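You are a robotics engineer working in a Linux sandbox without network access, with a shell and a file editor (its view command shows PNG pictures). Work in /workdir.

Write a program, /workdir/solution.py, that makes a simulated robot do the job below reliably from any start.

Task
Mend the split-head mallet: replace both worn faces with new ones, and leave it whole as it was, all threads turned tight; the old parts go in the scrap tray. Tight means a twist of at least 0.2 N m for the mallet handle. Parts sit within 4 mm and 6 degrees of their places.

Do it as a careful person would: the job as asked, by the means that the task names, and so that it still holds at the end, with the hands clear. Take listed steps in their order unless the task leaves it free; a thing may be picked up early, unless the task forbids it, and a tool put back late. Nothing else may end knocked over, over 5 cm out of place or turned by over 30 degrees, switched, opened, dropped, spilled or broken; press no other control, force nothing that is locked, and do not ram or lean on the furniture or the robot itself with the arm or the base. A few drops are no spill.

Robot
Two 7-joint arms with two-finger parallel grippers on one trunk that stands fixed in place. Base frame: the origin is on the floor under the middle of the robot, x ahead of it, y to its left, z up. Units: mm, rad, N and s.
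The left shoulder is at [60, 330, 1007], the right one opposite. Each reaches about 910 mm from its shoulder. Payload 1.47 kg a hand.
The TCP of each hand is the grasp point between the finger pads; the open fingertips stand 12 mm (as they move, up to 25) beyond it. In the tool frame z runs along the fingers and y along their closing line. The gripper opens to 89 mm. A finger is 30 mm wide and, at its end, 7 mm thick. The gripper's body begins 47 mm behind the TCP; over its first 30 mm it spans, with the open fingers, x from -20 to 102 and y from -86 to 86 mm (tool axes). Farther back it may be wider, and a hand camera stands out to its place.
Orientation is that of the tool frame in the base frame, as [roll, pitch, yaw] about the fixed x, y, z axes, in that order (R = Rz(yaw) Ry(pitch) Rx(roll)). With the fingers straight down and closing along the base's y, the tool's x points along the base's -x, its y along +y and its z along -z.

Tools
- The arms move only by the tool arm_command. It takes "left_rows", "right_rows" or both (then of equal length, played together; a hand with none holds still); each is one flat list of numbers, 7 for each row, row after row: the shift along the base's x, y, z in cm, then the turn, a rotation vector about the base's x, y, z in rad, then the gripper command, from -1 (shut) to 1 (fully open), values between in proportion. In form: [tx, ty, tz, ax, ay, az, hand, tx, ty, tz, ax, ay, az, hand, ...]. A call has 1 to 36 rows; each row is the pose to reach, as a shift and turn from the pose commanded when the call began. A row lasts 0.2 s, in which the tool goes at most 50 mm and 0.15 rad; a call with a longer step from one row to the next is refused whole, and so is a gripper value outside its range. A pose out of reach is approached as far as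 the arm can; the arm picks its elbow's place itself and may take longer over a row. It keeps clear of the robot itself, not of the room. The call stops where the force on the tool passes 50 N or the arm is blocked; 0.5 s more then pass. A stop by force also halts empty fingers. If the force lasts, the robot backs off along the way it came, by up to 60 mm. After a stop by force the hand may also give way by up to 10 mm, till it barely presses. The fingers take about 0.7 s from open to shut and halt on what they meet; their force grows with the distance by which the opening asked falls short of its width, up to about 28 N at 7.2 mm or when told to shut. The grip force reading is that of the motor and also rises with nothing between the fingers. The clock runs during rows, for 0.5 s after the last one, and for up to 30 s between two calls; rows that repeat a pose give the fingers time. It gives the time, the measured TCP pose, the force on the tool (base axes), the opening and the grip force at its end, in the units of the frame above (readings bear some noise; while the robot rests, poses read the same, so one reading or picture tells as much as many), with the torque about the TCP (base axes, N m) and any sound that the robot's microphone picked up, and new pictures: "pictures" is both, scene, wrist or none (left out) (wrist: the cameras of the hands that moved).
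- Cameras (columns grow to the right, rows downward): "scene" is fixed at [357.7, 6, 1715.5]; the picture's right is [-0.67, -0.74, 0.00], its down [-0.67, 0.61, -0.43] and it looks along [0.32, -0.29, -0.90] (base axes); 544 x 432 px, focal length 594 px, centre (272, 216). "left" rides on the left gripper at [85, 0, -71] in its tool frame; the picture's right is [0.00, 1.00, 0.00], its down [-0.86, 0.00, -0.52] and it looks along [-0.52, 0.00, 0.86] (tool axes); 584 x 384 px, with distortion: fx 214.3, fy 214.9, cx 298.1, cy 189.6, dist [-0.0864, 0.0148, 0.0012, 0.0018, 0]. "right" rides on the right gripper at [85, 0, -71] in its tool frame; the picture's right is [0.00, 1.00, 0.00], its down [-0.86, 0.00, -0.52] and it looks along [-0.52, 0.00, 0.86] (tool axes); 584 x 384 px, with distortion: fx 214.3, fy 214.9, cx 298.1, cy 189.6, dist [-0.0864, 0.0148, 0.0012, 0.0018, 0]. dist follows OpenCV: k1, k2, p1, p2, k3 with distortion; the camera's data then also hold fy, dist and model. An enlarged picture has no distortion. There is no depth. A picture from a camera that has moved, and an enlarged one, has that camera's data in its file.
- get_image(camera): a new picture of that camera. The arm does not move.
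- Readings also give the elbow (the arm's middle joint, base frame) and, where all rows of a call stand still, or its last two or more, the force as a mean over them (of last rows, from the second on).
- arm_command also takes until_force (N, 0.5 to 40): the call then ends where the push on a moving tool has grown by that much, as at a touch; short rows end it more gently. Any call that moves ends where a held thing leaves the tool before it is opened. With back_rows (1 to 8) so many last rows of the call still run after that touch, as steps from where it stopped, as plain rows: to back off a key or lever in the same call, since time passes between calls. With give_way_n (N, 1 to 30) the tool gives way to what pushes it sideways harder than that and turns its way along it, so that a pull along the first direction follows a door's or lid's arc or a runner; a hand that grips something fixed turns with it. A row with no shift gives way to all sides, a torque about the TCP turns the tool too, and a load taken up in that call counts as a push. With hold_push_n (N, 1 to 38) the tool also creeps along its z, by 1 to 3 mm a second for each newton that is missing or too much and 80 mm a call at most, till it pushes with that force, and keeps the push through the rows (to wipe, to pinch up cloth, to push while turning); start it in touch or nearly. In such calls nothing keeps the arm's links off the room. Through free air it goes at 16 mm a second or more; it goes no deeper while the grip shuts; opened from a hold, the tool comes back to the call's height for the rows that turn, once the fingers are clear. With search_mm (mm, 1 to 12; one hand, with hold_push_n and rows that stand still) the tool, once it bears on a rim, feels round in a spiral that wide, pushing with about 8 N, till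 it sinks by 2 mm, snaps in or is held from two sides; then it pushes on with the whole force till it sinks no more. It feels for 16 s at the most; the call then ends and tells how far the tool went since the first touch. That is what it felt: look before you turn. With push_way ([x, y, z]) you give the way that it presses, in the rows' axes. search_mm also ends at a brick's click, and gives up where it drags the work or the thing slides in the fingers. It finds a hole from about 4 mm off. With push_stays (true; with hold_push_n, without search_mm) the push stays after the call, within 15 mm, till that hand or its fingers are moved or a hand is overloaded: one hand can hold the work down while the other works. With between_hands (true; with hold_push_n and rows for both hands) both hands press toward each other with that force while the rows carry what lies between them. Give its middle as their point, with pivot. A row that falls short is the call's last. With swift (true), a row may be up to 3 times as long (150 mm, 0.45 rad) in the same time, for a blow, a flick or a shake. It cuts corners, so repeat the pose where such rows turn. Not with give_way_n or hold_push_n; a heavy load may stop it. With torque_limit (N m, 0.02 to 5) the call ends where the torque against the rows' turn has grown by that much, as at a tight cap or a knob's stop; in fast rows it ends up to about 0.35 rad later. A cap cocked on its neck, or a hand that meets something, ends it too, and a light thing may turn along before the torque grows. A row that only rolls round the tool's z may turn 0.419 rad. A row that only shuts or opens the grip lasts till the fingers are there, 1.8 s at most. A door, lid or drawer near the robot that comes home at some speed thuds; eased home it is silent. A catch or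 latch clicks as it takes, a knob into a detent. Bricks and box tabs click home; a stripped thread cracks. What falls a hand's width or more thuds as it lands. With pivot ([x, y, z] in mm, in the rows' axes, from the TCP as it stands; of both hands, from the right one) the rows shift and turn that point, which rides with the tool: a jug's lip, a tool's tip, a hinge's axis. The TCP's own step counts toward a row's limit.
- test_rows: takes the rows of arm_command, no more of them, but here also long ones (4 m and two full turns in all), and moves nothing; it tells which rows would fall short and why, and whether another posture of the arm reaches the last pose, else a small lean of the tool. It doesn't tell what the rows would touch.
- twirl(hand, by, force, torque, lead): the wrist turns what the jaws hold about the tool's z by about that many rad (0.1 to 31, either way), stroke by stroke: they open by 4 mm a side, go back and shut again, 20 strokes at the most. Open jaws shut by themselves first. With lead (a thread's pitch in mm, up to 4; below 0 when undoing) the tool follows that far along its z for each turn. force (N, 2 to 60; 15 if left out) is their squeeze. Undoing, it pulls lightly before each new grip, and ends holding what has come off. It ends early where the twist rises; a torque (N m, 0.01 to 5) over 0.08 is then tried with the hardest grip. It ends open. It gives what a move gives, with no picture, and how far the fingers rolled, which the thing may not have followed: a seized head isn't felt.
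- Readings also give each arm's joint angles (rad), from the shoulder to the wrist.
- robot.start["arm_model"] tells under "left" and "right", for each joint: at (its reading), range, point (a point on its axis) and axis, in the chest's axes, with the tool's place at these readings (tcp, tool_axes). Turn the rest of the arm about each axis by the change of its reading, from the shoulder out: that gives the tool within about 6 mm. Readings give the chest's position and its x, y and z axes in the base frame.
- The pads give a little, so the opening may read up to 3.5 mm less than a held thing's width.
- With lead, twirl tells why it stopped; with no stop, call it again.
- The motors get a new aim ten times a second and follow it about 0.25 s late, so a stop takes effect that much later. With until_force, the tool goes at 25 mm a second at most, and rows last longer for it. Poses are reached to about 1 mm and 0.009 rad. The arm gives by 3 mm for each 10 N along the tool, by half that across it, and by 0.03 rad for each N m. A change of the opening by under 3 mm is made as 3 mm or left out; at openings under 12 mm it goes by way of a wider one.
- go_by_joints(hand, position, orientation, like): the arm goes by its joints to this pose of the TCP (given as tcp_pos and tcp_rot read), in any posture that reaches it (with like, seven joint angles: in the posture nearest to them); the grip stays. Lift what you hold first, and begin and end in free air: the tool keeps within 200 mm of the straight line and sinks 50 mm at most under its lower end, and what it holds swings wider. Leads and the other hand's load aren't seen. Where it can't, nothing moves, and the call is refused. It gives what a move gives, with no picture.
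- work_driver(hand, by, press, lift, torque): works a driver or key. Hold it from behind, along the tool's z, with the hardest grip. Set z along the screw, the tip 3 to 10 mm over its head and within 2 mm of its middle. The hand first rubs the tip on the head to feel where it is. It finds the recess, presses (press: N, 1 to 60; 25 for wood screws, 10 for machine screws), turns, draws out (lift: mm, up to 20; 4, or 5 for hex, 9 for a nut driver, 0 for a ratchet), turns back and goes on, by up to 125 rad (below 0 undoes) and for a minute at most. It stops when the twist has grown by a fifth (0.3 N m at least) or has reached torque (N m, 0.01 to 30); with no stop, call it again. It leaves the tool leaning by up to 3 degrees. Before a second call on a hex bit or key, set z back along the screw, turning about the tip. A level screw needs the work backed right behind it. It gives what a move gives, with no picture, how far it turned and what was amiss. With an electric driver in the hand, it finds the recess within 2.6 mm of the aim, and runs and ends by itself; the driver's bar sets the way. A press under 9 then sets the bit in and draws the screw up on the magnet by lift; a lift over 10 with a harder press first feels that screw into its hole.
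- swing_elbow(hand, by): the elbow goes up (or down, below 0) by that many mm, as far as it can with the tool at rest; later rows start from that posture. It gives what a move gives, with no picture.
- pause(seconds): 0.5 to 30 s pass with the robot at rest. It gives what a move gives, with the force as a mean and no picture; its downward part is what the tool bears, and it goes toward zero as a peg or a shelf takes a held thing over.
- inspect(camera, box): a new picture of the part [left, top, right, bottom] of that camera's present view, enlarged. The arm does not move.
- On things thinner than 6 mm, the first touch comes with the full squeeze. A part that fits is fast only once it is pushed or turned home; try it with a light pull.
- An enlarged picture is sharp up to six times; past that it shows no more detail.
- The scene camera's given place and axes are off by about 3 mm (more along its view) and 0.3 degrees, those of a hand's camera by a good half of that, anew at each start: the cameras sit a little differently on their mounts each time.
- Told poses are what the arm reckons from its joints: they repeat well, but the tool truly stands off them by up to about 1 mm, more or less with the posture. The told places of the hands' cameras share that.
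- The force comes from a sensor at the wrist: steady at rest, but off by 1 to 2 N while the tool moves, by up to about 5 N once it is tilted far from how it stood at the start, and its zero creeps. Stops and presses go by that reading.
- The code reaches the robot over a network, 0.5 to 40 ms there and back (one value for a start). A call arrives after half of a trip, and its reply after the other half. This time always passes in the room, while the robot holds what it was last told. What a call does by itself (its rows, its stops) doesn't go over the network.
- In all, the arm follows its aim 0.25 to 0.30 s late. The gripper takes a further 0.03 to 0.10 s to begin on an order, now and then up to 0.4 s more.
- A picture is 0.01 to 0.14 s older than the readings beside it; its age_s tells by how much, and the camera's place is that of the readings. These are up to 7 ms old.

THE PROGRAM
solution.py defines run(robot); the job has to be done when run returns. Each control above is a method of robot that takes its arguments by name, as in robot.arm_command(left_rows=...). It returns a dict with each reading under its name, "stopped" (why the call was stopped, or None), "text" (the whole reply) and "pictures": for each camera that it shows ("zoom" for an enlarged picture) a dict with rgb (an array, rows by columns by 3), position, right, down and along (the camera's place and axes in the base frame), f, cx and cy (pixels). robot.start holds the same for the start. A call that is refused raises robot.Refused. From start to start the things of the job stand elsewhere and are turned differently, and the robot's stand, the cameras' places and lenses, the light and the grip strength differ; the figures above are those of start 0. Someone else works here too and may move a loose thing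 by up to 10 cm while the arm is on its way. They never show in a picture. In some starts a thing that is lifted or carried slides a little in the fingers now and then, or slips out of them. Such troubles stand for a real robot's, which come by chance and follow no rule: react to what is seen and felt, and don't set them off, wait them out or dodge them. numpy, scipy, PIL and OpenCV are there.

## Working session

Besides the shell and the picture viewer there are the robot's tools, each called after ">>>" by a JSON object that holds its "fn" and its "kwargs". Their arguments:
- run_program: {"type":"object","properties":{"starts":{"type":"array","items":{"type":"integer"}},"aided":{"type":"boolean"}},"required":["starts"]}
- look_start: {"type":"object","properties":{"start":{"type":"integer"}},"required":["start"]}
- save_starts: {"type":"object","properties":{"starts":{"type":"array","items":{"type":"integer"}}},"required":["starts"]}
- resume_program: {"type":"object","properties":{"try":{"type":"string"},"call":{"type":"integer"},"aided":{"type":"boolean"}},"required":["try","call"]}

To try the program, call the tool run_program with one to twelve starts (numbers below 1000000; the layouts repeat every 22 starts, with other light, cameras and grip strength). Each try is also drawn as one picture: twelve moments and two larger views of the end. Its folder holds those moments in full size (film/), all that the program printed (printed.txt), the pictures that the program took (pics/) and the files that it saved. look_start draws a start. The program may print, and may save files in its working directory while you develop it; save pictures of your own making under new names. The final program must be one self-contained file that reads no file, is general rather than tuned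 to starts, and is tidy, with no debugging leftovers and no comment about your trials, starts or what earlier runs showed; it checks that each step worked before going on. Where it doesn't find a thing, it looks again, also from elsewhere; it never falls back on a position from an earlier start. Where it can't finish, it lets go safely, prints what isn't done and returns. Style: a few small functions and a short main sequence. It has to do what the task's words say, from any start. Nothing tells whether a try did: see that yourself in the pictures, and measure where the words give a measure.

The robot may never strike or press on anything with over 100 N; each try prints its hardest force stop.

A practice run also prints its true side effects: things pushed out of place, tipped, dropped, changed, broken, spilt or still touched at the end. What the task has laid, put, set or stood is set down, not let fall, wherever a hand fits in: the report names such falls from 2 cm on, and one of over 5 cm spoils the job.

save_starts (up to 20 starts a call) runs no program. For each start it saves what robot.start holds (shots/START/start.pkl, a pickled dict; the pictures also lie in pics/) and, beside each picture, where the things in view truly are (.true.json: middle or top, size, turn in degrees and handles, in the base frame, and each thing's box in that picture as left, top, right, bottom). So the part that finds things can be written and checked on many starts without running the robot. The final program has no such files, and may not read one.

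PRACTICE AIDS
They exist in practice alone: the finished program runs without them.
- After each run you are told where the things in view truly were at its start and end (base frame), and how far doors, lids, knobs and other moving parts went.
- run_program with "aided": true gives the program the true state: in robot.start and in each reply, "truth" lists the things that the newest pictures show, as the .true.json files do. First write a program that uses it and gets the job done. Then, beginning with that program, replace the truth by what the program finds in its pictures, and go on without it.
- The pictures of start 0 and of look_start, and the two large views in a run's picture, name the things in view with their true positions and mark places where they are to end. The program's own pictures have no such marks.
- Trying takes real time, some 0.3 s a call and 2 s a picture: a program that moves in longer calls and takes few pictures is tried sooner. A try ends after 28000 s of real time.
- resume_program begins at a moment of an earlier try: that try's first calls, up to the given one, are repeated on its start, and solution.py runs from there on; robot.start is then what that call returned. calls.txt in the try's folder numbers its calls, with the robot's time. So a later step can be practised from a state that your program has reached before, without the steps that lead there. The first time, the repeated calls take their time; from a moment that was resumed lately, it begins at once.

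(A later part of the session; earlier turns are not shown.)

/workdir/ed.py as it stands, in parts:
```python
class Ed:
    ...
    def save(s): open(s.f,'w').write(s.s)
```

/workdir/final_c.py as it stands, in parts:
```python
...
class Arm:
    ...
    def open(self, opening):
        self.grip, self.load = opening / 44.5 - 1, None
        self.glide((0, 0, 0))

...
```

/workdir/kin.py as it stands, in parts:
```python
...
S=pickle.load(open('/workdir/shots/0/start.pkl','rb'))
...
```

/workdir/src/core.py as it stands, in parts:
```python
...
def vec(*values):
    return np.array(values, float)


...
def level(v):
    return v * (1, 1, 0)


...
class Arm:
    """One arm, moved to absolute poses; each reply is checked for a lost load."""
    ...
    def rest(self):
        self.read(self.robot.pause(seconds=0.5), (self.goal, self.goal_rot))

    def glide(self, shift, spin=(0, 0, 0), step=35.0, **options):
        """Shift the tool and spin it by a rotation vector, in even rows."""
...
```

>>> {"fn": "run_program", "kwargs": {"starts": [219,220,221,222,223,224,225,226,227,228,229,230], "aided": false}}

```text
start 219: the program ran to its end; ended at 697 s after 299 calls; force stops 0; side effects: none; picture: runs/047_start219/film.png
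truly, at the start (base frame, mm): new face middle [751.0, -499.0, 757.0], turned -128.0 degrees; new face middle [683.0, -466.0, 757.0], turned -165.0 degrees; mallet jaw middle [705.0, -230.0, 793.0], turned -90.0 degrees; mallet handle middle [705.0, -230.0, 917.0], turned -90.0 degrees; worn face middle [705.0, -195.0, 776.0], turned -177.0 degrees; worn face middle [705.0, -265.0, 776.0], turned -165.0 degrees; scrap top [674.0, -22.0, 744.0], turned -98.0 degrees
truly, at the end (base frame, mm): new face middle [704.0, -266.0, 775.0], turned 178.0 degrees; new face middle [706.0, -195.0, 775.0], turned -2.0 degrees; mallet jaw middle [705.0, -231.0, 792.0], turned -92.0 degrees; mallet handle middle [705.0, -230.0, 916.0], turned -78.0 degrees; worn face middle [670.0, -55.0, 763.0], turned -6.0 degrees; worn face middle [675.0, -7.0, 763.0], turned -6.0 degrees; scrap top [674.0, -22.0, 744.0], turned -98.0 degrees; mallet crown middle [705.0, -230.0, 787.0], turned -92.0 degrees; mallet leaflet middle [837.0, -235.0, 890.0], turned -88.0 degrees; hammer peg middle [622.0, 461.0, 782.0], turned -90.0 degrees; nail set middle [684.0, 116.0, 756.0], turned -90.0 degrees; hammer peg middle [664.0, 461.0, 782.0], turned -90.0 degrees; green curved claw hammer middle [690.0, 214.0, 751.0], turned -90.0 degrees; yellow tack hammer middle [678.0, 348.0, 748.0], turned -90.0 degrees; hammer peg middle [622.0, 509.0, 782.0], turned -90.0 degrees; hammer peg middle [706.0, 461.0, 782.0], turned -90.0 degrees

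start 220: the program ran to its end; ended at 674 s after 299 calls; force stops 0; side effects: none; picture: runs/047_start220/film.png
truly, at the start (base frame, mm): new face middle [646.0, -349.0, 757.0], turned 94.0 degrees; new face middle [729.0, -348.0, 757.0], turned -165.0 degrees; mallet jaw middle [705.0, -230.0, 793.0], turned -90.0 degrees; mallet handle middle [705.0, -230.0, 917.0], turned -90.0 degrees; worn face middle [705.0, -195.0, 776.0], turned -177.0 degrees; worn face middle [705.0, -265.0, 776.0], turned -165.0 degrees; scrap top [671.0, -41.0, 744.0], turned -63.0 degrees; scrap tray middle [671.0, -41.0, 753.0], turned -63.0 degrees; nail set middle [684.0, 116.0, 756.0], turned -90.0 degrees
truly, at the end (base frame, mm): new face middle [705.0, -194.0, 775.0], turned 179.0 degrees; new face middle [704.0, -266.0, 775.0], turned 179.0 degrees; mallet jaw middle [705.0, -229.0, 792.0], turned -91.0 degrees; mallet handle middle [705.0, -230.0, 916.0], turned -75.0 degrees; worn face middle [687.0, -71.0, 763.0], turned 27.0 degrees; worn face middle [666.0, -28.0, 763.0], turned 26.0 degrees; scrap top [671.0, -41.0, 744.0], turned -63.0 degrees; mallet crown middle [705.0, -230.0, 787.0], turned -91.0 degrees; mallet leaflet middle [839.0, -193.0, 890.0], turned -89.0 degrees; hammer peg middle [622.0, 461.0, 782.0], turned -90.0 degrees; nail set middle [684.0, 116.0, 756.0], turned -90.0 degrees; hammer peg middle [664.0, 461.0, 782.0], turned -90.0 degrees; scrap tray middle [671.0, -41.0, 753.0], turned -63.0 degrees; green curved claw hammer middle [690.0, 214.0, 751.0], turned -90.0 degrees; yellow tack hammer middle [678.0, 348.0, 748.0], turned -90.0 degrees; hammer peg middle [622.0, 509.0, 782.0], turned -90.0 degrees

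start 221: the program ran to its end; ended at 531 s after 259 calls; force stops 0; side effects: none; picture: runs/047_start221/film.png
truly, at the start (base frame, mm): new face middle [643.0, -323.0, 757.0], turned -84.0 degrees; new face middle [745.0, -448.0, 757.0], turned -139.0 degrees; mallet jaw middle [705.0, -180.0, 793.0], turned -90.0 degrees; mallet handle middle [705.0, -180.0, 917.0], turned -90.0 degrees; worn face middle [705.0, -145.0, 776.0], turned -177.0 degrees; worn face middle [705.0, -215.0, 776.0], turned -165.0 degrees; scrap top [657.0, 3.0, 744.0], turned -55.0 degrees; scrap tray middle [657.0, 3.0, 753.0], turned -55.0 degrees; nail set middle [684.0, 166.0, 756.0], turned -90.0 degrees
truly, at the end (base frame, mm): new face middle [704.0, -144.0, 776.0], turned 0.0 degrees; new face middle [704.0, -215.0, 776.0], turned 180.0 degrees; mallet jaw middle [704.0, -179.0, 793.0], turned -90.0 degrees; mallet handle middle [652.0, -301.0, 754.0], turned -16.0 degrees; worn face middle [678.0, -24.0, 763.0], turned 35.0 degrees; worn face middle [650.0, 17.0, 763.0], turned 34.0 degrees; scrap top [657.0, 3.0, 744.0], turned -55.0 degrees; mallet crown middle [704.0, -180.0, 787.0], turned -90.0 degrees; mallet leaflet middle [846.0, -180.0, 890.0], turned -90.0 degrees; nail set middle [684.0, 166.0, 756.0], turned -90.0 degrees; scrap tray middle [657.0, 3.0, 753.0], turned -55.0 degrees; green curved claw hammer middle [690.0, 264.0, 751.0], turned -90.0 degrees; hammer peg middle [622.0, 511.0, 782.0], turned -90.0 degrees; yellow tack hammer middle [678.0, 398.0, 748.0], turned -90.0 degrees; hammer peg middle [664.0, 511.0, 782.0], turned -90.0 degrees; hammer peg middle [706.0, 511.0, 782.0], turned -90.0 degrees
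Stopped, as the right hand has not gripped its part. Not done: screwing the handle on tight.

start 222: the program ran to its end; ended at 700 s after 299 calls; force stops 0; side effects: none; picture: runs/047_start222/film.png
truly, at the start (base frame, mm): new face middle [622.0, -335.0, 757.0], turned 52.0 degrees; new face middle [742.0, -412.0, 757.0], turned -75.0 degrees; mallet jaw middle [705.0, -230.0, 793.0], turned -90.0 degrees; mallet handle middle [705.0, -230.0, 917.0], turned -90.0 degrees; worn face middle [705.0, -195.0, 776.0], turned -177.0 degrees; worn face middle [705.0, -265.0, 776.0], turned -165.0 degrees; scrap top [678.0, -79.0, 744.0], turned -95.0 degrees
truly, at the end (base frame, mm): new face middle [706.0, -195.0, 775.0], turned 178.0 degrees; new face middle [704.0, -266.0, 775.0], turned 178.0 degrees; mallet jaw middle [705.0, -231.0, 792.0], turned -92.0 degrees; mallet handle middle [705.0, -230.0, 916.0], turned -77.0 degrees; worn face middle [674.0, -112.0, 763.0], turned -4.0 degrees; worn face middle [680.0, -66.0, 763.0], turned -5.0 degrees; scrap top [678.0, -79.0, 744.0], turned -95.0 degrees; mallet crown middle [705.0, -230.0, 787.0], turned -92.0 degrees; mallet leaflet middle [831.0, -252.0, 890.0], turned -90.0 degrees; hammer peg middle [622.0, 461.0, 782.0], turned -90.0 degrees; scrap tray middle [678.0, -79.0, 753.0], turned -95.0 degrees; nail set middle [684.0, 116.0, 756.0], turned -90.0 degrees; hammer peg middle [664.0, 461.0, 782.0], turned -90.0 degrees; green curved claw hammer middle [690.0, 214.0, 751.0], turned -90.0 degrees; yellow tack hammer middle [678.0, 348.0, 748.0], turned -90.0 degrees; hammer peg middle [622.0, 509.0, 782.0], turned -90.0 degrees

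start 223: the program ran to its end; ended at 750 s after 336 calls; force stops 0; side effects: none; picture: runs/047_start223/film.png
truly, at the start (base frame, mm): new face middle [726.0, -366.0, 757.0], turned -29.0 degrees; new face middle [608.0, -405.0, 757.0], turned 8.0 degrees; mallet jaw middle [705.0, -230.0, 793.0], turned -90.0 degrees; mallet handle middle [705.0, -230.0, 917.0], turned -90.0 degrees; worn face middle [705.0, -195.0, 776.0], turned -177.0 degrees; worn face middle [705.0, -265.0, 776.0], turned -165.0 degrees; scrap top [652.0, -62.0, 744.0], turned -176.0 degrees; scrap tray middle [652.0, -62.0, 753.0], turned -176.0 degrees; nail set middle [684.0, 116.0, 756.0], turned -90.0 degrees
truly, at the end (base frame, mm): new face middle [704.0, -266.0, 775.0], turned 178.0 degrees; new face middle [706.0, -195.0, 775.0], turned -2.0 degrees; mallet jaw middle [705.0, -230.0, 792.0], turned -92.0 degrees; mallet handle middle [705.0, -230.0, 916.0], turned -82.0 degrees; worn face middle [624.0, -64.0, 763.0], turned 94.0 degrees; worn face middle [670.0, -59.0, 763.0], turned -87.0 degrees; scrap top [652.0, -62.0, 744.0], turned -176.0 degrees; mallet crown middle [705.0, -230.0, 787.0], turned -91.0 degrees; mallet leaflet middle [846.0, -230.0, 890.0], turned -90.0 degrees; hammer peg middle [622.0, 461.0, 782.0], turned -90.0 degrees; scrap tray middle [652.0, -62.0, 753.0], turned -176.0 degrees; nail set middle [684.0, 116.0, 756.0], turned -90.0 degrees; hammer peg middle [664.0, 461.0, 782.0], turned -90.0 degrees; green curved claw hammer middle [690.0, 214.0, 751.0], turned -90.0 degrees; yellow tack hammer middle [678.0, 348.0, 748.0], turned -90.0 degrees; hammer peg middle [622.0, 509.0, 782.0], turned -90.0 degrees
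Mishap: the right hand has lost its part.

start 224: the program ran to its end; ended at 700 s after 300 calls; force stops 0; side effects: none; picture: runs/047_start224/film.png
truly, at the start (base frame, mm): new face middle [617.0, -523.0, 757.0], turned 68.0 degrees; new face middle [734.0, -372.0, 757.0], turned -96.0 degrees; mallet jaw middle [705.0, -230.0, 793.0], turned -90.0 degrees; mallet handle middle [705.0, -230.0, 917.0], turned -90.0 degrees; worn face middle [705.0, -195.0, 776.0], turned -177.0 degrees; worn face middle [705.0, -265.0, 776.0], turned -165.0 degrees; scrap top [666.0, -30.0, 744.0], turned -65.0 degrees
truly, at the end (base frame, mm): new face middle [706.0, -195.0, 775.0], turned 179.0 degrees; new face middle [704.0, -266.0, 775.0], turned 179.0 degrees; mallet jaw middle [705.0, -231.0, 792.0], turned -91.0 degrees; mallet handle middle [705.0, -230.0, 916.0], turned -77.0 degrees; worn face middle [681.0, -60.0, 763.0], turned 26.0 degrees; worn face middle [657.0, -19.0, 763.0], turned 25.0 degrees; scrap top [666.0, -30.0, 744.0], turned -65.0 degrees; mallet crown middle [705.0, -230.0, 787.0], turned -91.0 degrees; mallet leaflet middle [839.0, -147.0, 890.0], turned -89.0 degrees; hammer peg middle [622.0, 461.0, 782.0], turned -90.0 degrees; nail set middle [684.0, 116.0, 756.0], turned -90.0 degrees; hammer peg middle [664.0, 461.0, 782.0], turned -90.0 degrees; green curved claw hammer middle [690.0, 214.0, 751.0], turned -90.0 degrees; yellow tack hammer middle [678.0, 348.0, 748.0], turned -90.0 degrees; scrap tray middle [666.0, -30.0, 753.0], turned -65.0 degrees; hammer peg middle [622.0, 509.0, 782.0], turned -90.0 degrees

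start 225: the program ran to its end; ended at 699 s after 305 calls; force stops 0; side effects: none; picture: runs/047_start225/film.png
truly, at the start (base frame, mm): new face middle [700.0, -354.0, 757.0], turned 141.0 degrees; new face middle [663.0, -238.0, 757.0], turned 57.0 degrees; mallet jaw middle [705.0, -130.0, 793.0], turned -90.0 degrees; mallet handle middle [705.0, -130.0, 917.0], turned -90.0 degrees; worn face middle [705.0, -95.0, 776.0], turned -177.0 degrees; worn face middle [705.0, -165.0, 776.0], turned -165.0 degrees; scrap top [646.0, 59.0, 744.0], turned -50.0 degrees
truly, at the end (base frame, mm): new face middle [704.0, -166.0, 775.0], turned -1.0 degrees; new face middle [706.0, -94.0, 775.0], turned 179.0 degrees; mallet jaw middle [705.0, -130.0, 792.0], turned -91.0 degrees; mallet handle middle [705.0, -130.0, 916.0], turned -68.0 degrees; worn face middle [668.0, 34.0, 763.0], turned 41.0 degrees; worn face middle [634.0, 67.0, 763.0], turned 40.0 degrees; scrap top [646.0, 59.0, 744.0], turned -50.0 degrees; mallet crown middle [705.0, -130.0, 787.0], turned -91.0 degrees; nail set middle [684.0, 216.0, 756.0], turned -90.0 degrees; mallet leaflet middle [842.0, -201.0, 890.0], turned -89.0 degrees; scrap tray middle [646.0, 59.0, 753.0], turned -50.0 degrees; green curved claw hammer middle [690.0, 314.0, 751.0], turned -90.0 degrees; yellow tack hammer middle [678.0, 448.0, 748.0], turned -90.0 degrees; hammer peg middle [622.0, 561.0, 782.0], turned -90.0 degrees; hammer peg middle [664.0, 561.0, 782.0], turned -90.0 degrees; hammer peg middle [706.0, 561.0, 782.0], turned -90.0 degrees

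start 226: the program ran to its end; ended at 687 s after 299 calls; force stops 0; side effects: none; picture: runs/047_start226/film.png
truly, at the start (base frame, mm): new face middle [840.0, -441.0, 757.0], turned 21.0 degrees; new face middle [595.0, -314.0, 757.0], turned 12.0 degrees; mallet jaw middle [705.0, -130.0, 793.0], turned -90.0 degrees; mallet handle middle [705.0, -130.0, 917.0], turned -90.0 degrees; worn face middle [705.0, -95.0, 776.0], turned -177.0 degrees; worn face middle [705.0, -165.0, 776.0], turned -165.0 degrees; scrap top [620.0, 31.0, 744.0], turned 76.0 degrees; scrap tray middle [620.0, 31.0, 753.0], turned 76.0 degrees
truly, at the end (base frame, mm): new face middle [704.0, -166.0, 775.0], turned -2.0 degrees; new face middle [706.0, -95.0, 775.0], turned -2.0 degrees; mallet jaw middle [705.0, -130.0, 792.0], turned -92.0 degrees; mallet handle middle [705.0, -130.0, 916.0], turned -67.0 degrees; worn face middle [612.0, 3.0, 763.0], turned -13.0 degrees; worn face middle [624.0, 49.0, 763.0], turned -13.0 degrees; scrap top [620.0, 31.0, 744.0], turned 76.0 degrees; mallet crown middle [705.0, -130.0, 787.0], turned -92.0 degrees; mallet leaflet middle [824.0, -63.0, 890.0], turned -88.0 degrees; nail set middle [684.0, 216.0, 756.0], turned -90.0 degrees; scrap tray middle [620.0, 31.0, 753.0], turned 76.0 degrees; green curved claw hammer middle [690.0, 314.0, 751.0], turned -90.0 degrees; yellow tack hammer middle [678.0, 448.0, 748.0], turned -90.0 degrees; hammer peg middle [622.0, 561.0, 782.0], turned -90.0 degrees; hammer peg middle [664.0, 561.0, 782.0], turned -90.0 degrees; hammer peg middle [706.0, 561.0, 782.0], turned -90.0 degrees

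start 227: the program ran to its end; ended at 681 s after 301 calls; force stops 0; side effects: none; picture: runs/047_start227/film.png
truly, at the start (base frame, mm): new face middle [732.0, -486.0, 757.0], turned 169.0 degrees; new face middle [580.0, -334.0, 757.0], turned 67.0 degrees; mallet jaw middle [705.0, -230.0, 793.0], turned -90.0 degrees; mallet handle middle [705.0, -230.0, 917.0], turned -90.0 degrees; worn face middle [705.0, -195.0, 776.0], turned -177.0 degrees; worn face middle [705.0, -265.0, 776.0], turned -165.0 degrees; scrap top [642.0, -47.0, 744.0], turned -64.0 degrees
truly, at the end (base frame, mm): new face middle [704.0, -266.0, 775.0], turned 178.0 degrees; new face middle [706.0, -195.0, 775.0], turned 178.0 degrees; mallet jaw middle [705.0, -230.0, 792.0], turned -92.0 degrees; mallet handle middle [705.0, -230.0, 916.0], turned -77.0 degrees; worn face middle [658.0, -78.0, 763.0], turned 27.0 degrees; worn face middle [639.0, -34.0, 763.0], turned 26.0 degrees; scrap top [642.0, -47.0, 744.0], turned -64.0 degrees; mallet crown middle [705.0, -230.0, 787.0], turned -92.0 degrees; mallet leaflet middle [839.0, -255.0, 890.0], turned -89.0 degrees; hammer peg middle [622.0, 461.0, 782.0], turned -90.0 degrees; nail set middle [684.0, 116.0, 756.0], turned -90.0 degrees; hammer peg middle [664.0, 461.0, 782.0], turned -90.0 degrees; scrap tray middle [642.0, -47.0, 753.0], turned -64.0 degrees; green curved claw hammer middle [690.0, 214.0, 751.0], turned -90.0 degrees; yellow tack hammer middle [678.0, 348.0, 748.0], turned -90.0 degrees; hammer peg middle [622.0, 509.0, 782.0], turned -90.0 degrees

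start 228: the program ran to its end; ended at 680 s after 298 calls; force stops 0; side effects: none; picture: runs/047_start228/film.png
truly, at the start (base frame, mm): new face middle [819.0, -444.0, 757.0], turned 74.0 degrees; new face middle [635.0, -255.0, 757.0], turned 111.0 degrees; mallet jaw middle [705.0, -130.0, 793.0], turned -90.0 degrees; mallet handle middle [705.0, -130.0, 917.0], turned -90.0 degrees; worn face middle [705.0, -95.0, 776.0], turned -177.0 degrees; worn face middle [705.0, -165.0, 776.0], turned -165.0 degrees; scrap top [635.0, 68.0, 744.0], turned -110.0 degrees; scrap tray middle [635.0, 68.0, 753.0], turned -110.0 degrees
truly, at the end (base frame, mm): new face middle [704.0, -166.0, 775.0], turned -2.0 degrees; new face middle [706.0, -95.0, 775.0], turned 178.0 degrees; mallet jaw middle [705.0, -131.0, 792.0], turned -92.0 degrees; mallet handle middle [705.0, -130.0, 916.0], turned -62.0 degrees; worn face middle [625.0, 37.0, 763.0], turned -19.0 degrees; worn face middle [641.0, 86.0, 763.0], turned -20.0 degrees; scrap top [635.0, 68.0, 744.0], turned -110.0 degrees; mallet crown middle [705.0, -130.0, 787.0], turned -92.0 degrees; nail set middle [684.0, 216.0, 756.0], turned -90.0 degrees; mallet leaflet middle [845.0, -160.0, 890.0], turned -90.0 degrees; scrap tray middle [635.0, 68.0, 753.0], turned -110.0 degrees; green curved claw hammer middle [690.0, 314.0, 751.0], turned -90.0 degrees; yellow tack hammer middle [678.0, 448.0, 748.0], turned -90.0 degrees; hammer peg middle [622.0, 561.0, 782.0], turned -90.0 degrees; hammer peg middle [664.0, 561.0, 782.0], turned -90.0 degrees; hammer peg middle [706.0, 561.0, 782.0], turned -90.0 degrees

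start 229: the program ran to its end; ended at 677 s after 301 calls; force stops 0; side effects: none; picture: runs/047_start229/film.png
truly, at the start (base frame, mm): new face middle [725.0, -551.0, 757.0], turned -36.0 degrees; new face middle [675.0, -412.0, 757.0], turned -24.0 degrees; mallet jaw middle [705.0, -230.0, 793.0], turned -90.0 degrees; mallet handle middle [705.0, -230.0, 917.0], turned -90.0 degrees; worn face middle [705.0, -195.0, 776.0], turned -177.0 degrees; worn face middle [705.0, -265.0, 776.0], turned -165.0 degrees; scrap top [628.0, -18.0, 744.0], turned -116.0 degrees
truly, at the end (base frame, mm): new face middle [704.0, -266.0, 775.0], turned -2.0 degrees; new face middle [706.0, -195.0, 775.0], turned -2.0 degrees; mallet jaw middle [705.0, -230.0, 792.0], turned -92.0 degrees; mallet handle middle [705.0, -230.0, 916.0], turned -85.0 degrees; worn face middle [616.0, -45.0, 763.0], turned -24.0 degrees; worn face middle [637.0, -4.0, 763.0], turned -26.0 degrees; scrap top [628.0, -18.0, 744.0], turned -116.0 degrees; mallet crown middle [705.0, -230.0, 787.0], turned -92.0 degrees; mallet leaflet middle [846.0, -230.0, 890.0], turned -90.0 degrees; hammer peg middle [622.0, 461.0, 782.0], turned -90.0 degrees; nail set middle [684.0, 116.0, 756.0], turned -90.0 degrees; hammer peg middle [664.0, 461.0, 782.0], turned -90.0 degrees; green curved claw hammer middle [690.0, 214.0, 751.0], turned -90.0 degrees; yellow tack hammer middle [678.0, 348.0, 748.0], turned -90.0 degrees; scrap tray middle [628.0, -18.0, 753.0], turned -116.0 degrees; hammer peg middle [622.0, 509.0, 782.0], turned -90.0 degrees

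start 230: the program ran to its end; ended at 501 s after 229 calls; force stops 0; side effects: none; picture: runs/047_start230/film.png
truly, at the start (base frame, mm): new face middle [714.0, -282.0, 757.0], turned 149.0 degrees; new face middle [831.0, -386.0, 757.0], turned -103.0 degrees; mallet jaw middle [705.0, -130.0, 793.0], turned -90.0 degrees; mallet handle middle [705.0, -130.0, 917.0], turned -90.0 degrees; worn face middle [705.0, -95.0, 776.0], turned -177.0 degrees; worn face middle [705.0, -165.0, 776.0], turned -165.0 degrees; scrap top [670.0, 94.0, 744.0], turned -92.0 degrees
truly, at the end (base frame, mm): new face middle [705.0, -95.0, 776.0], turned -180.0 degrees; new face middle [705.0, -166.0, 776.0], turned -180.0 degrees; mallet jaw middle [704.0, -131.0, 793.0], turned -90.0 degrees; mallet handle middle [682.0, 17.0, 754.0], turned 176.0 degrees; worn face middle [669.0, 62.0, 763.0], turned 0.0 degrees; worn face middle [672.0, 110.0, 763.0], turned -1.0 degrees; scrap top [670.0, 94.0, 744.0], turned -92.0 degrees; mallet crown middle [705.0, -130.0, 787.0], turned -90.0 degrees; mallet leaflet middle [842.0, -120.0, 890.0], turned -88.0 degrees; nail set middle [684.0, 216.0, 756.0], turned -90.0 degrees; scrap tray middle [670.0, 94.0, 753.0], turned -92.0 degrees; green curved claw hammer middle [690.0, 314.0, 751.0], turned -90.0 degrees; yellow tack hammer middle [678.0, 448.0, 748.0], turned -90.0 degrees; hammer peg middle [622.0, 561.0, 782.0], turned -90.0 degrees; hammer peg middle [664.0, 561.0, 782.0], turned -90.0 degrees; hammer peg middle [706.0, 561.0, 782.0], turned -90.0 degrees
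Stopped, as the right arm did not get to [ 719. -137.  998.] . Not done: screwing the handle on tight.
```

```bash
cd /workdir/runs && for s in 221 230; do echo == $s; tail -$([ $s = 221 ] && echo 72 || echo 44) 047_start$s/calls.txt | sed 's/arm_command/a/; s/ s / /' | tr '\n' ';'; echo; ls 047_start$s/pics/*.png | tail -12 | xargs -n1 basename | tr '\n' ' '; echo; done
python - <<'EOF'
from PIL import Image
import glob
for s,n in ((221,9),(230,6)):
    fs = sorted(glob.glob(f'/workdir/runs/047_start{s}/pics/*.png'))[-n:]
    W = Image.new('RGB', (438*3, 288*((n+2)//3)))
    for i,f in enumerate(fs): W.paste(Image.open(f).convert('RGB').resize((438,288)), (438*(i%3), 288*(i//3)))
    W.save(f'/tmp/m{s}.png')
EOF
```

```text
== 221
188 434.5 a;189 440.7 a;190 441.9 a;191 442.8 a;192 444.2 a;193 447.6 a;194 448.6 pause;195 448.6 inspect;196 451.3 a;197 453.1 a;198 456.2 a;199 457.1 a;200 458.9 a;201 460.1 a;202 461.2 a;203 462.4 a;204 465.2 a;205 465.9 a;206 469.1 a;207 469.9 a;208 470.8 a;209 474.7 a;210 475.9 a;211 476.9 pause;212 476.9 inspect;213 478.0 a;214 478.9 a;215 479.9 a;216 481.5 a;217 483.1 a;218 484.1 pause;219 484.1 inspect;220 485.1 a;221 486.5 a;222 487.9 a;223 489.1 a;224 490.4 a;225 491.3 a;226 492.3 pause;227 492.3 inspect;228 493.2 a;229 495.0 a;230 496.2 a;231 497.0 a;232 498.0 pause;233 498.1 inspect;234 498.9 a;235 500.8 a;236 502.0 a;237 502.8 a;238 503.8 pause;239 503.8 inspect;240 504.7 a;241 506.5 a;242 507.9 a;243 508.6 a;244 509.4 a;245 510.1 a;246 511.5 a;247 512.4 a;248 515.6 a;249 516.7 a;250 517.7 pause;251 517.7 inspect;252 518.9 a;253 520.2 a;254 521.4 a;255 522.4 a;256 523.7 a;257 525.0 a;258 529.6 a;259 530.9 a;
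172_zoom.png 193_zoom.png 196_zoom.png 199_zoom.png 201_zoom.png 219_zoom.png 238_zoom.png 245_zoom.png 253_zoom.png 259_zoom.png 266_zoom.png 278_zoom.png 
== 230
186 432.6 a;187 438.9 a;188 440.1 a;189 441.1 a;190 442.5 a;191 446.2 a;192 447.2 pause;193 447.3 inspect;194 449.2 a;195 450.4 a;196 453.6 a;197 454.4 a;198 456.2 a;199 457.4 a;200 458.6 a;201 459.8 a;202 462.1 a;203 462.9 a;204 466.4 a;205 467.4 a;206 468.3 a;207 471.8 a;208 473.0 a;209 474.0 pause;210 474.1 inspect;211 475.2 a;212 476.4 a;213 477.3 a;214 478.9 a;215 480.6 a;216 481.7 pause;217 481.7 inspect;218 482.7 a;219 483.5 a;220 484.4 a;221 485.3 a;222 486.6 a;223 487.7 a;224 490.9 a;225 492.0 a;226 493.4 a;227 494.4 a;228 499.1 a;229 500.5 a;
158_zoom.png 161_right.png 163_zoom.png 168_zoom.png 171_zoom.png 191_zoom.png 194_zoom.png 197_zoom.png 199_zoom.png 218_zoom.png 236_zoom.png 243_zoom.png 
```

View /tmp/m221.png

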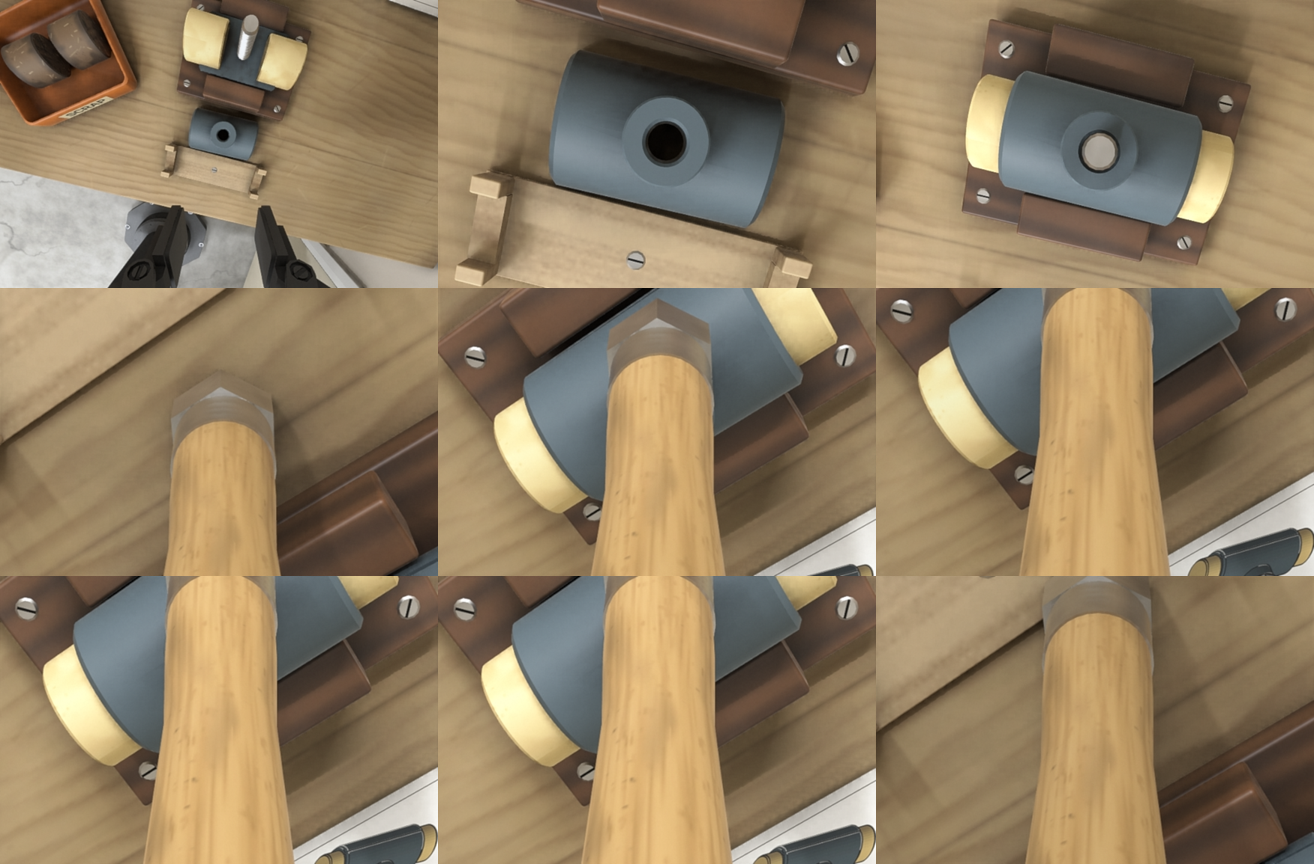

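View /tmp/m230.png

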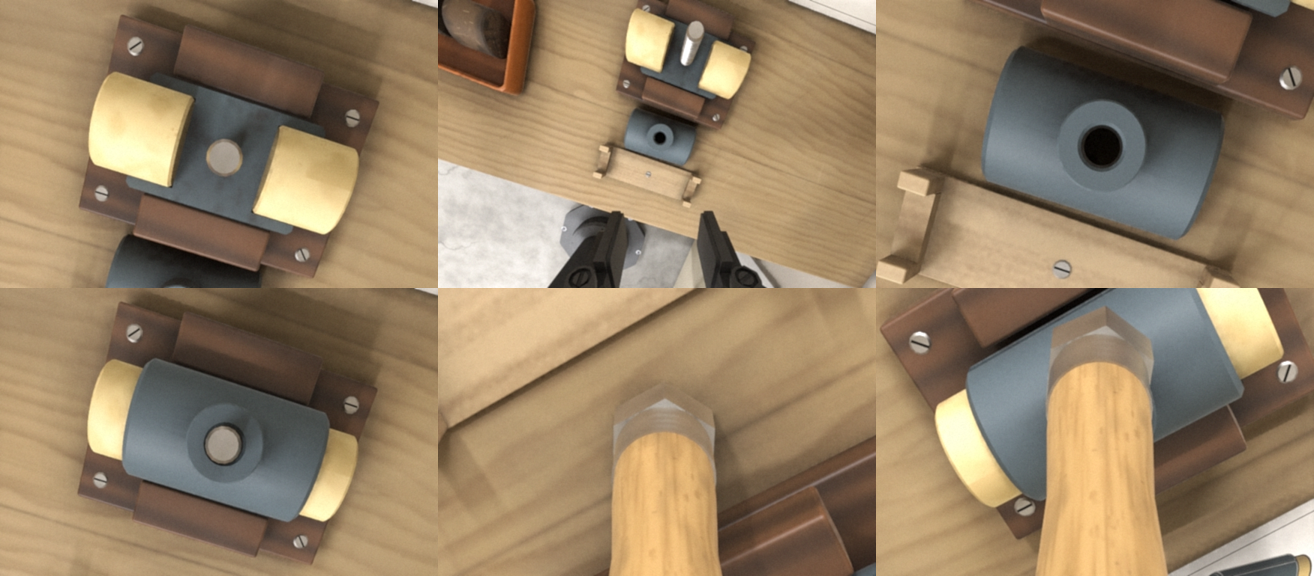

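```bash
cd /workdir && cat > src/x12.py <<'EOF'

def NOTE(*a): pass
def run(robot):
    arm = Arm(robot, "right"); arm.grip = -1.0
    def tr(tag):
        T = robot.get_image(camera='scene')['truth'] + robot.get_image(camera='right')['truth']
        t = next(t for t in T if 'handle' in t['name']); j = next(t for t in T if 'jaw' in t['name'])
        print(tag, 'handle', t['centre'], 'tilt', t['tilt'], 'tcp', arm.pos, 'below', round(arm.pos[2] - t['centre'][2], 1), 'F', arm.force, arm.opening, arm.stopped[:30])
        return vec(*j['centre'])
    stud = tr('start')
    arm.glide(level(stud - arm.pos), step=15); tr('over')
    arm.rest(); tr('rest')
EOF
cat src/core.py src/vision.py src/steps.py src/x12.py > solution.py
```

```text
(no output)
```

>>> {"fn": "resume_program", "kwargs": {"try": "047_start230", "call": 214, "aided": true}}

```text
start 230: the program ran to its end; ended at 482 s after 8 calls; force stops 0; side effects: sm handle is still touched; picture: runs/048_start230/film.png
truly, at the start (base frame, mm): new face middle [714.0, -282.0, 757.0], turned 149.0 degrees; new face middle [831.0, -386.0, 757.0], turned -103.0 degrees; mallet jaw middle [705.0, -130.0, 793.0], turned -90.0 degrees; mallet handle middle [705.0, -130.0, 917.0], turned -90.0 degrees; worn face middle [705.0, -95.0, 776.0], turned -177.0 degrees; worn face middle [705.0, -165.0, 776.0], turned -165.0 degrees; scrap top [670.0, 94.0, 744.0], turned -92.0 degrees
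truly, at the end (base frame, mm): new face middle [706.0, -95.0, 776.0], turned -180.0 degrees; new face middle [706.0, -166.0, 776.0], turned -180.0 degrees; mallet jaw middle [707.0, -131.0, 793.0], turned -90.0 degrees; mallet handle middle [697.0, -127.0, 925.0], turned 54.0 degrees; worn face middle [669.0, 62.0, 763.0], turned 0.0 degrees; worn face middle [672.0, 109.0, 763.0], turned -1.0 degrees; scrap top [670.0, 94.0, 744.0], turned -92.0 degrees; mallet leaflet middle [840.0, -120.0, 890.0], turned -88.0 degrees; mallet crown middle [706.0, -130.0, 787.0], turned -90.0 degrees; nail set middle [684.0, 216.0, 756.0], turned -90.0 degrees; scrap tray middle [670.0, 94.0, 753.0], turned -92.0 degrees; green curved claw hammer middle [690.0, 314.0, 751.0], turned -90.0 degrees; yellow tack hammer middle [678.0, 448.0, 748.0], turned -90.0 degrees; hammer peg middle [622.0, 561.0, 782.0], turned -90.0 degrees; hammer peg middle [664.0, 561.0, 782.0], turned -90.0 degrees; hammer peg middle [706.0, 561.0, 782.0], turned -90.0 degrees
start handle [632.0, -131.0, 925.0] tilt 1 tcp [ 632.8 -131.3 1001. ] below 76.0 F [ 0.1  0.  -1.6] 27.3 
over handle [697.0, -127.0, 925.0] tilt 5 tcp [ 704.3 -130.2 1001.4] below 76.4 F [-0.8  0.3 -0.5] 27.3 
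rest handle [697.0, -127.0, 925.0] tilt 5 tcp [ 704.6 -130.7 1000.8] below 75.8 F [-0.8  0.1 -1.6] 27.3
```

>>> {"fn": "resume_program", "kwargs": {"try": "047_start221", "call": 216, "aided": true}}

```text
start 221: the program ran to its end; ended at 485 s after 8 calls; force stops 0; side effects: sm handle is still touched; picture: runs/049_start221/film.png
truly, at the start (base frame, mm): new face middle [643.0, -323.0, 757.0], turned -84.0 degrees; new face middle [745.0, -448.0, 757.0], turned -139.0 degrees; mallet jaw middle [705.0, -180.0, 793.0], turned -90.0 degrees; mallet handle middle [705.0, -180.0, 917.0], turned -90.0 degrees; worn face middle [705.0, -145.0, 776.0], turned -177.0 degrees; worn face middle [705.0, -215.0, 776.0], turned -165.0 degrees; scrap top [657.0, 3.0, 744.0], turned -55.0 degrees; scrap tray middle [657.0, 3.0, 753.0], turned -55.0 degrees; nail set middle [684.0, 166.0, 756.0], turned -90.0 degrees
truly, at the end (base frame, mm): new face middle [706.0, -144.0, 776.0], turned 0.0 degrees; new face middle [706.0, -215.0, 776.0], turned 180.0 degrees; mallet jaw middle [707.0, -179.0, 793.0], turned -90.0 degrees; mallet handle middle [699.0, -175.0, 925.0], turned 0.0 degrees; worn face middle [678.0, -24.0, 763.0], turned 35.0 degrees; worn face middle [650.0, 17.0, 763.0], turned 34.0 degrees; scrap top [657.0, 3.0, 744.0], turned -55.0 degrees; mallet leaflet middle [846.0, -180.0, 890.0], turned -90.0 degrees; mallet crown middle [706.0, -180.0, 787.0], turned -90.0 degrees; nail set middle [684.0, 166.0, 756.0], turned -90.0 degrees; scrap tray middle [657.0, 3.0, 753.0], turned -55.0 degrees; green curved claw hammer middle [690.0, 264.0, 751.0], turned -90.0 degrees; hammer peg middle [622.0, 511.0, 782.0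], turned -90.0 degrees; yellow tack hammer middle [678.0, 398.0, 748.0], turned -90.0 degrees; hammer peg middle [664.0, 511.0, 782.0], turned -90.0 degrees; hammer peg middle [706.0, 511.0, 782.0], turned -90.0 degrees
start handle [632.0, -177.0, 924.0] tilt 1 tcp [ 631.1 -176.8 1001.5] below 77.5 F [ 0.3  0.4 -1.3] 27.3 
over handle [699.0, -175.0, 926.0] tilt 6 tcp [ 705.9 -179.4 1002.6] below 76.6 F [-0.8  0.5 -0.6] 27.3 
rest handle [699.0, -175.0, 925.0] tilt 6 tcp [ 705.8 -179.4 1002.3] below 77.3 F [-0.6  0.6 -0.9] 27.3
```

```bash
cd /workdir && cat kin.py | head -50; grep -h "# ferrule\|# length\|# hang" runs/0[23]*/log.txt 2>/dev/null | cut -c1-60 | head -5
```

```text
import numpy as np, pickle
from scipy.spatial.transform import Rotation as Rot
from scipy.optimize import least_squares
S=pickle.load(open('/workdir/shots/0/start.pkl','rb'))
def fk(hand,q,model=None,frames=False):
    m=(model or S['arm_model'])[hand]
    R=np.eye(3); t=np.zeros(3); pts=[]
    for a,p,ax,qi in zip(m['at'],m['point'],m['axis'],q):
        p=np.array(p); ax=np.array(ax); ax=ax/np.linalg.norm(ax)
        Ri=Rot.from_rotvec(ax*(qi-a)).as_matrix()
        pts.append(R@p+t+[0,0,1007])
        t=R@(p-Ri@p)+t; R=R@Ri
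    pos=R@np.array(m['tcp'])+t+[0,0,1007]; Rt=R@np.array(m['tool_axes']).T
    return (pos,Rt,pts) if frames else (pos,Rt)
def ik(hand,pos,R,q0=None,w=1e-3):
    m=S['arm_model'][hand]; q0=np.array(m['at'] if q0 is None else q0); rg=np.array(m['range'])
    def f(q):
        p,Rt=fk(hand,q)
        return np.r_[p-pos,300*Rot.from_matrix(Rt@R.T).as_rotvec(),w*(q-q0)]
    r=least_squares(f,np.clip(q0,rg[:,0]+1e-3,rg[:,1]-1e-3),bounds=(rg[:,0],rg[:,1]))
    return r.x,np.linalg.norm(r.fun[:6])
DOWN=np.diag([-1.,1,-1])
if __name__=='__main__':
    for y in (-230,-180,-130):
        for z in (980,1000,1010,1020,1030,1040,1060,1080):
            q,e=ik('right',np.array([705,y,z]),DOWN)
            print(y,z,np.round(q,2),round(e,1))
# length 172.72
# ferrule [  -0.98    2.47 -138.22] 0.86 [ 0.45 -0.06  0.  ]
# ferrule [  -1.16   -0.09 -137.22] 0.89 [ 0.26 -0.13  0.  ]
# ferrule [  -0.98    0.05 -138.02] 0.89 [ 0.09 -0.13  0.  ]
# ferrule [  -0.84   -0.3  -138.22] 0.89 [ 0.12 -0.02  0.  ]
```

```bash
cd /workdir && python kin.py | cut -c1-90 | awk '{printf "%s | ", $0; if (NR%2==0) print ""}'; echo; grep -h "# length" runs/0*/log.txt | awk '{printf "%.0f\n",$3}' | sort -n | uniq -c | tr '\n' ';'; echo; python - <<'EOF'
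from kin import *
m=S['arm_model']['right']; print(np.round(m['range'],2).tolist())
import json,glob
# highest TCP poses with fingers down that the arm has really reached
best=[]
for f in glob.glob('runs/0[34]*/calls.jsonl'):
    for l in open(f):
        r=json.loads(l)
        if 'right_tcp_pos' not in r: continue
        R=Rot.from_euler('xyz',r['right_tcp_rot']).as_matrix(); p=np.array(r['right_tcp_pos'])
        best.append((np.linalg.norm(p-250*R[:,2]-[60,-330,1007]), p.tolist(), round(R[2,2],3), np.round(r['right_joint angles'],2).tolist(), r['by'][-3:]))
best.sort(key=lambda b:-b[0])
for b in best[:4]+best[40:42]: print(b)
EOF
```

```text
-230 980 [ 0.57  0.82 -0.8   1.01  0.55  1.51  3.05] 0.0 | -230 1000 [ 0.56  0.84 -0.85  0.92  0.59  1.58  3.05] 0.0 | 
-230 1010 [ 0.55  0.85 -0.88  0.87  0.62  1.63  3.05] 0.0 | -230 1020 [ 0.53  0.87 -0.92  0.82  0.66  1.67  3.05] 0.0 | 
-230 1030 [ 0.52  0.9  -0.97  0.75  0.71  1.72  3.05] 0.0 | -230 1040 [ 0.49  0.94 -1.05  0.66  0.8   1.79  3.05] 0.0 | 
-230 1060 [ 0.4   1.13 -1.79  0.44  1.57  2.06  3.05] 2.7 | -230 1080 [ 0.4   1.1  -1.8   0.43  1.57  2.07  3.05] 9.8 | 
-180 980 [ 0.69  0.99 -1.14  0.88  0.86  1.65  3.05] 0.0 | -180 1000 [ 0.66  1.04 -1.27  0.78  0.99  1.75  3.05] 0.0 | 
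-180 1010 [ 0.64  1.08 -1.4   0.71  1.12  1.83  3.05] 0.0 | -180 1020 [ 0.58  1.22 -1.84  0.62  1.57  2.01  3.05] 0.2 | 
-180 1030 [ 0.58  1.2  -1.84  0.61  1.57  2.02  3.05] 3.1 | -180 1040 [ 0.57  1.19 -1.85  0.6   1.57  2.03  3.05] 6.1 | 
-180 1060 [ 0.57  1.16 -1.86  0.59  1.57  2.04  3.05] 12.6 | -180 1080 [ 0.56  1.13 -1.86  0.57  1.57  2.05  3.05] 19.4 | 
-130 980 [ 0.74  1.3  -1.84  0.79  1.57  1.94  3.05] 6.0 | -130 1000 [ 0.73  1.28 -1.86  0.76  1.57  1.96  3.05] 10.7 | 
-130 1010 [ 0.73  1.26 -1.86  0.75  1.57  1.97  3.05] 13.2 | -130 1020 [ 0.72  1.25 -1.87  0.74  1.57  1.98  3.05] 15.8 | 
-130 1030 [ 0.72  1.23 -1.87  0.73  1.57  1.99  3.05] 18.5 | -130 1040 [ 0.71  1.22 -1.88  0.72  1.57  2.    3.05] 21.4 | 
-130 1060 [ 0.7   1.19 -1.89  0.7   1.57  2.01  3.05] 27.3 | -130 1080 [ 0.7   1.16 -1.9   0.68  1.57  2.03  3.05] 33.8 | 

      3 170;      1 171;      9 172;     11 173;      6 174;      9 175;     11 176;      4 177;      4 178;      3 179;      1 181;      1 183;      1 184;      1 188;      2 189;
[[-3.05, 3.05], [-2.02, 2.06], [-3.05, 3.05], [-0.05, 3.16], [-3.05, 3.05], [-1.66, 3.11], [-3.05, 3.05]]
(np.float64(720.8808384789153), [706.4, -131.9, 1009.6], np.float64(-1.0), [0.22, 1.02, 0.41, 0.38, -0.35, 1.76, -2.77], ['unscrew_handle', 'move', 'glide'])
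(np.float64(720.880600001227), [704.9, -132.8, 993.0], np.float64(-1.0), [0.32, 1.0, -0.11, 0.44, 0.09, 1.73, 2.42], ['start_thread', 'touch', 'glide'])
(np.float64(720.8478820426659), [704.9, -132.8, 992.9], np.float64(-1.0), [0.32, 1.0, -0.11, 0.44, 0.09, 1.73, 2.42], ['start_thread', 'open', 'glide'])
(np.float64(720.8262930842255), [706.3, -131.9, 1009.7], np.float64(-1.0), [0.22, 1.02, 0.41, 0.38, -0.35, 1.76, -2.77], ['unscrew_handle', 'unscrew_handle', 'rest'])
(np.float64(719.717407234332), [703.5, -128.8, 1008.8], np.float64(-1.0), [0.24, 0.94, 0.21, 0.52, -0.16, 1.69, -1.16], ['run', 'unscrew_handle', 'glide'])
(np.float64(719.7031009858471), [701.7, -132.3, 1004.0], np.float64(-1.0), [0.2, 0.97, 0.35, 0.49, -0.26, 1.72, -2.27], ['stand_handle', 'swing', 'glide'])
```

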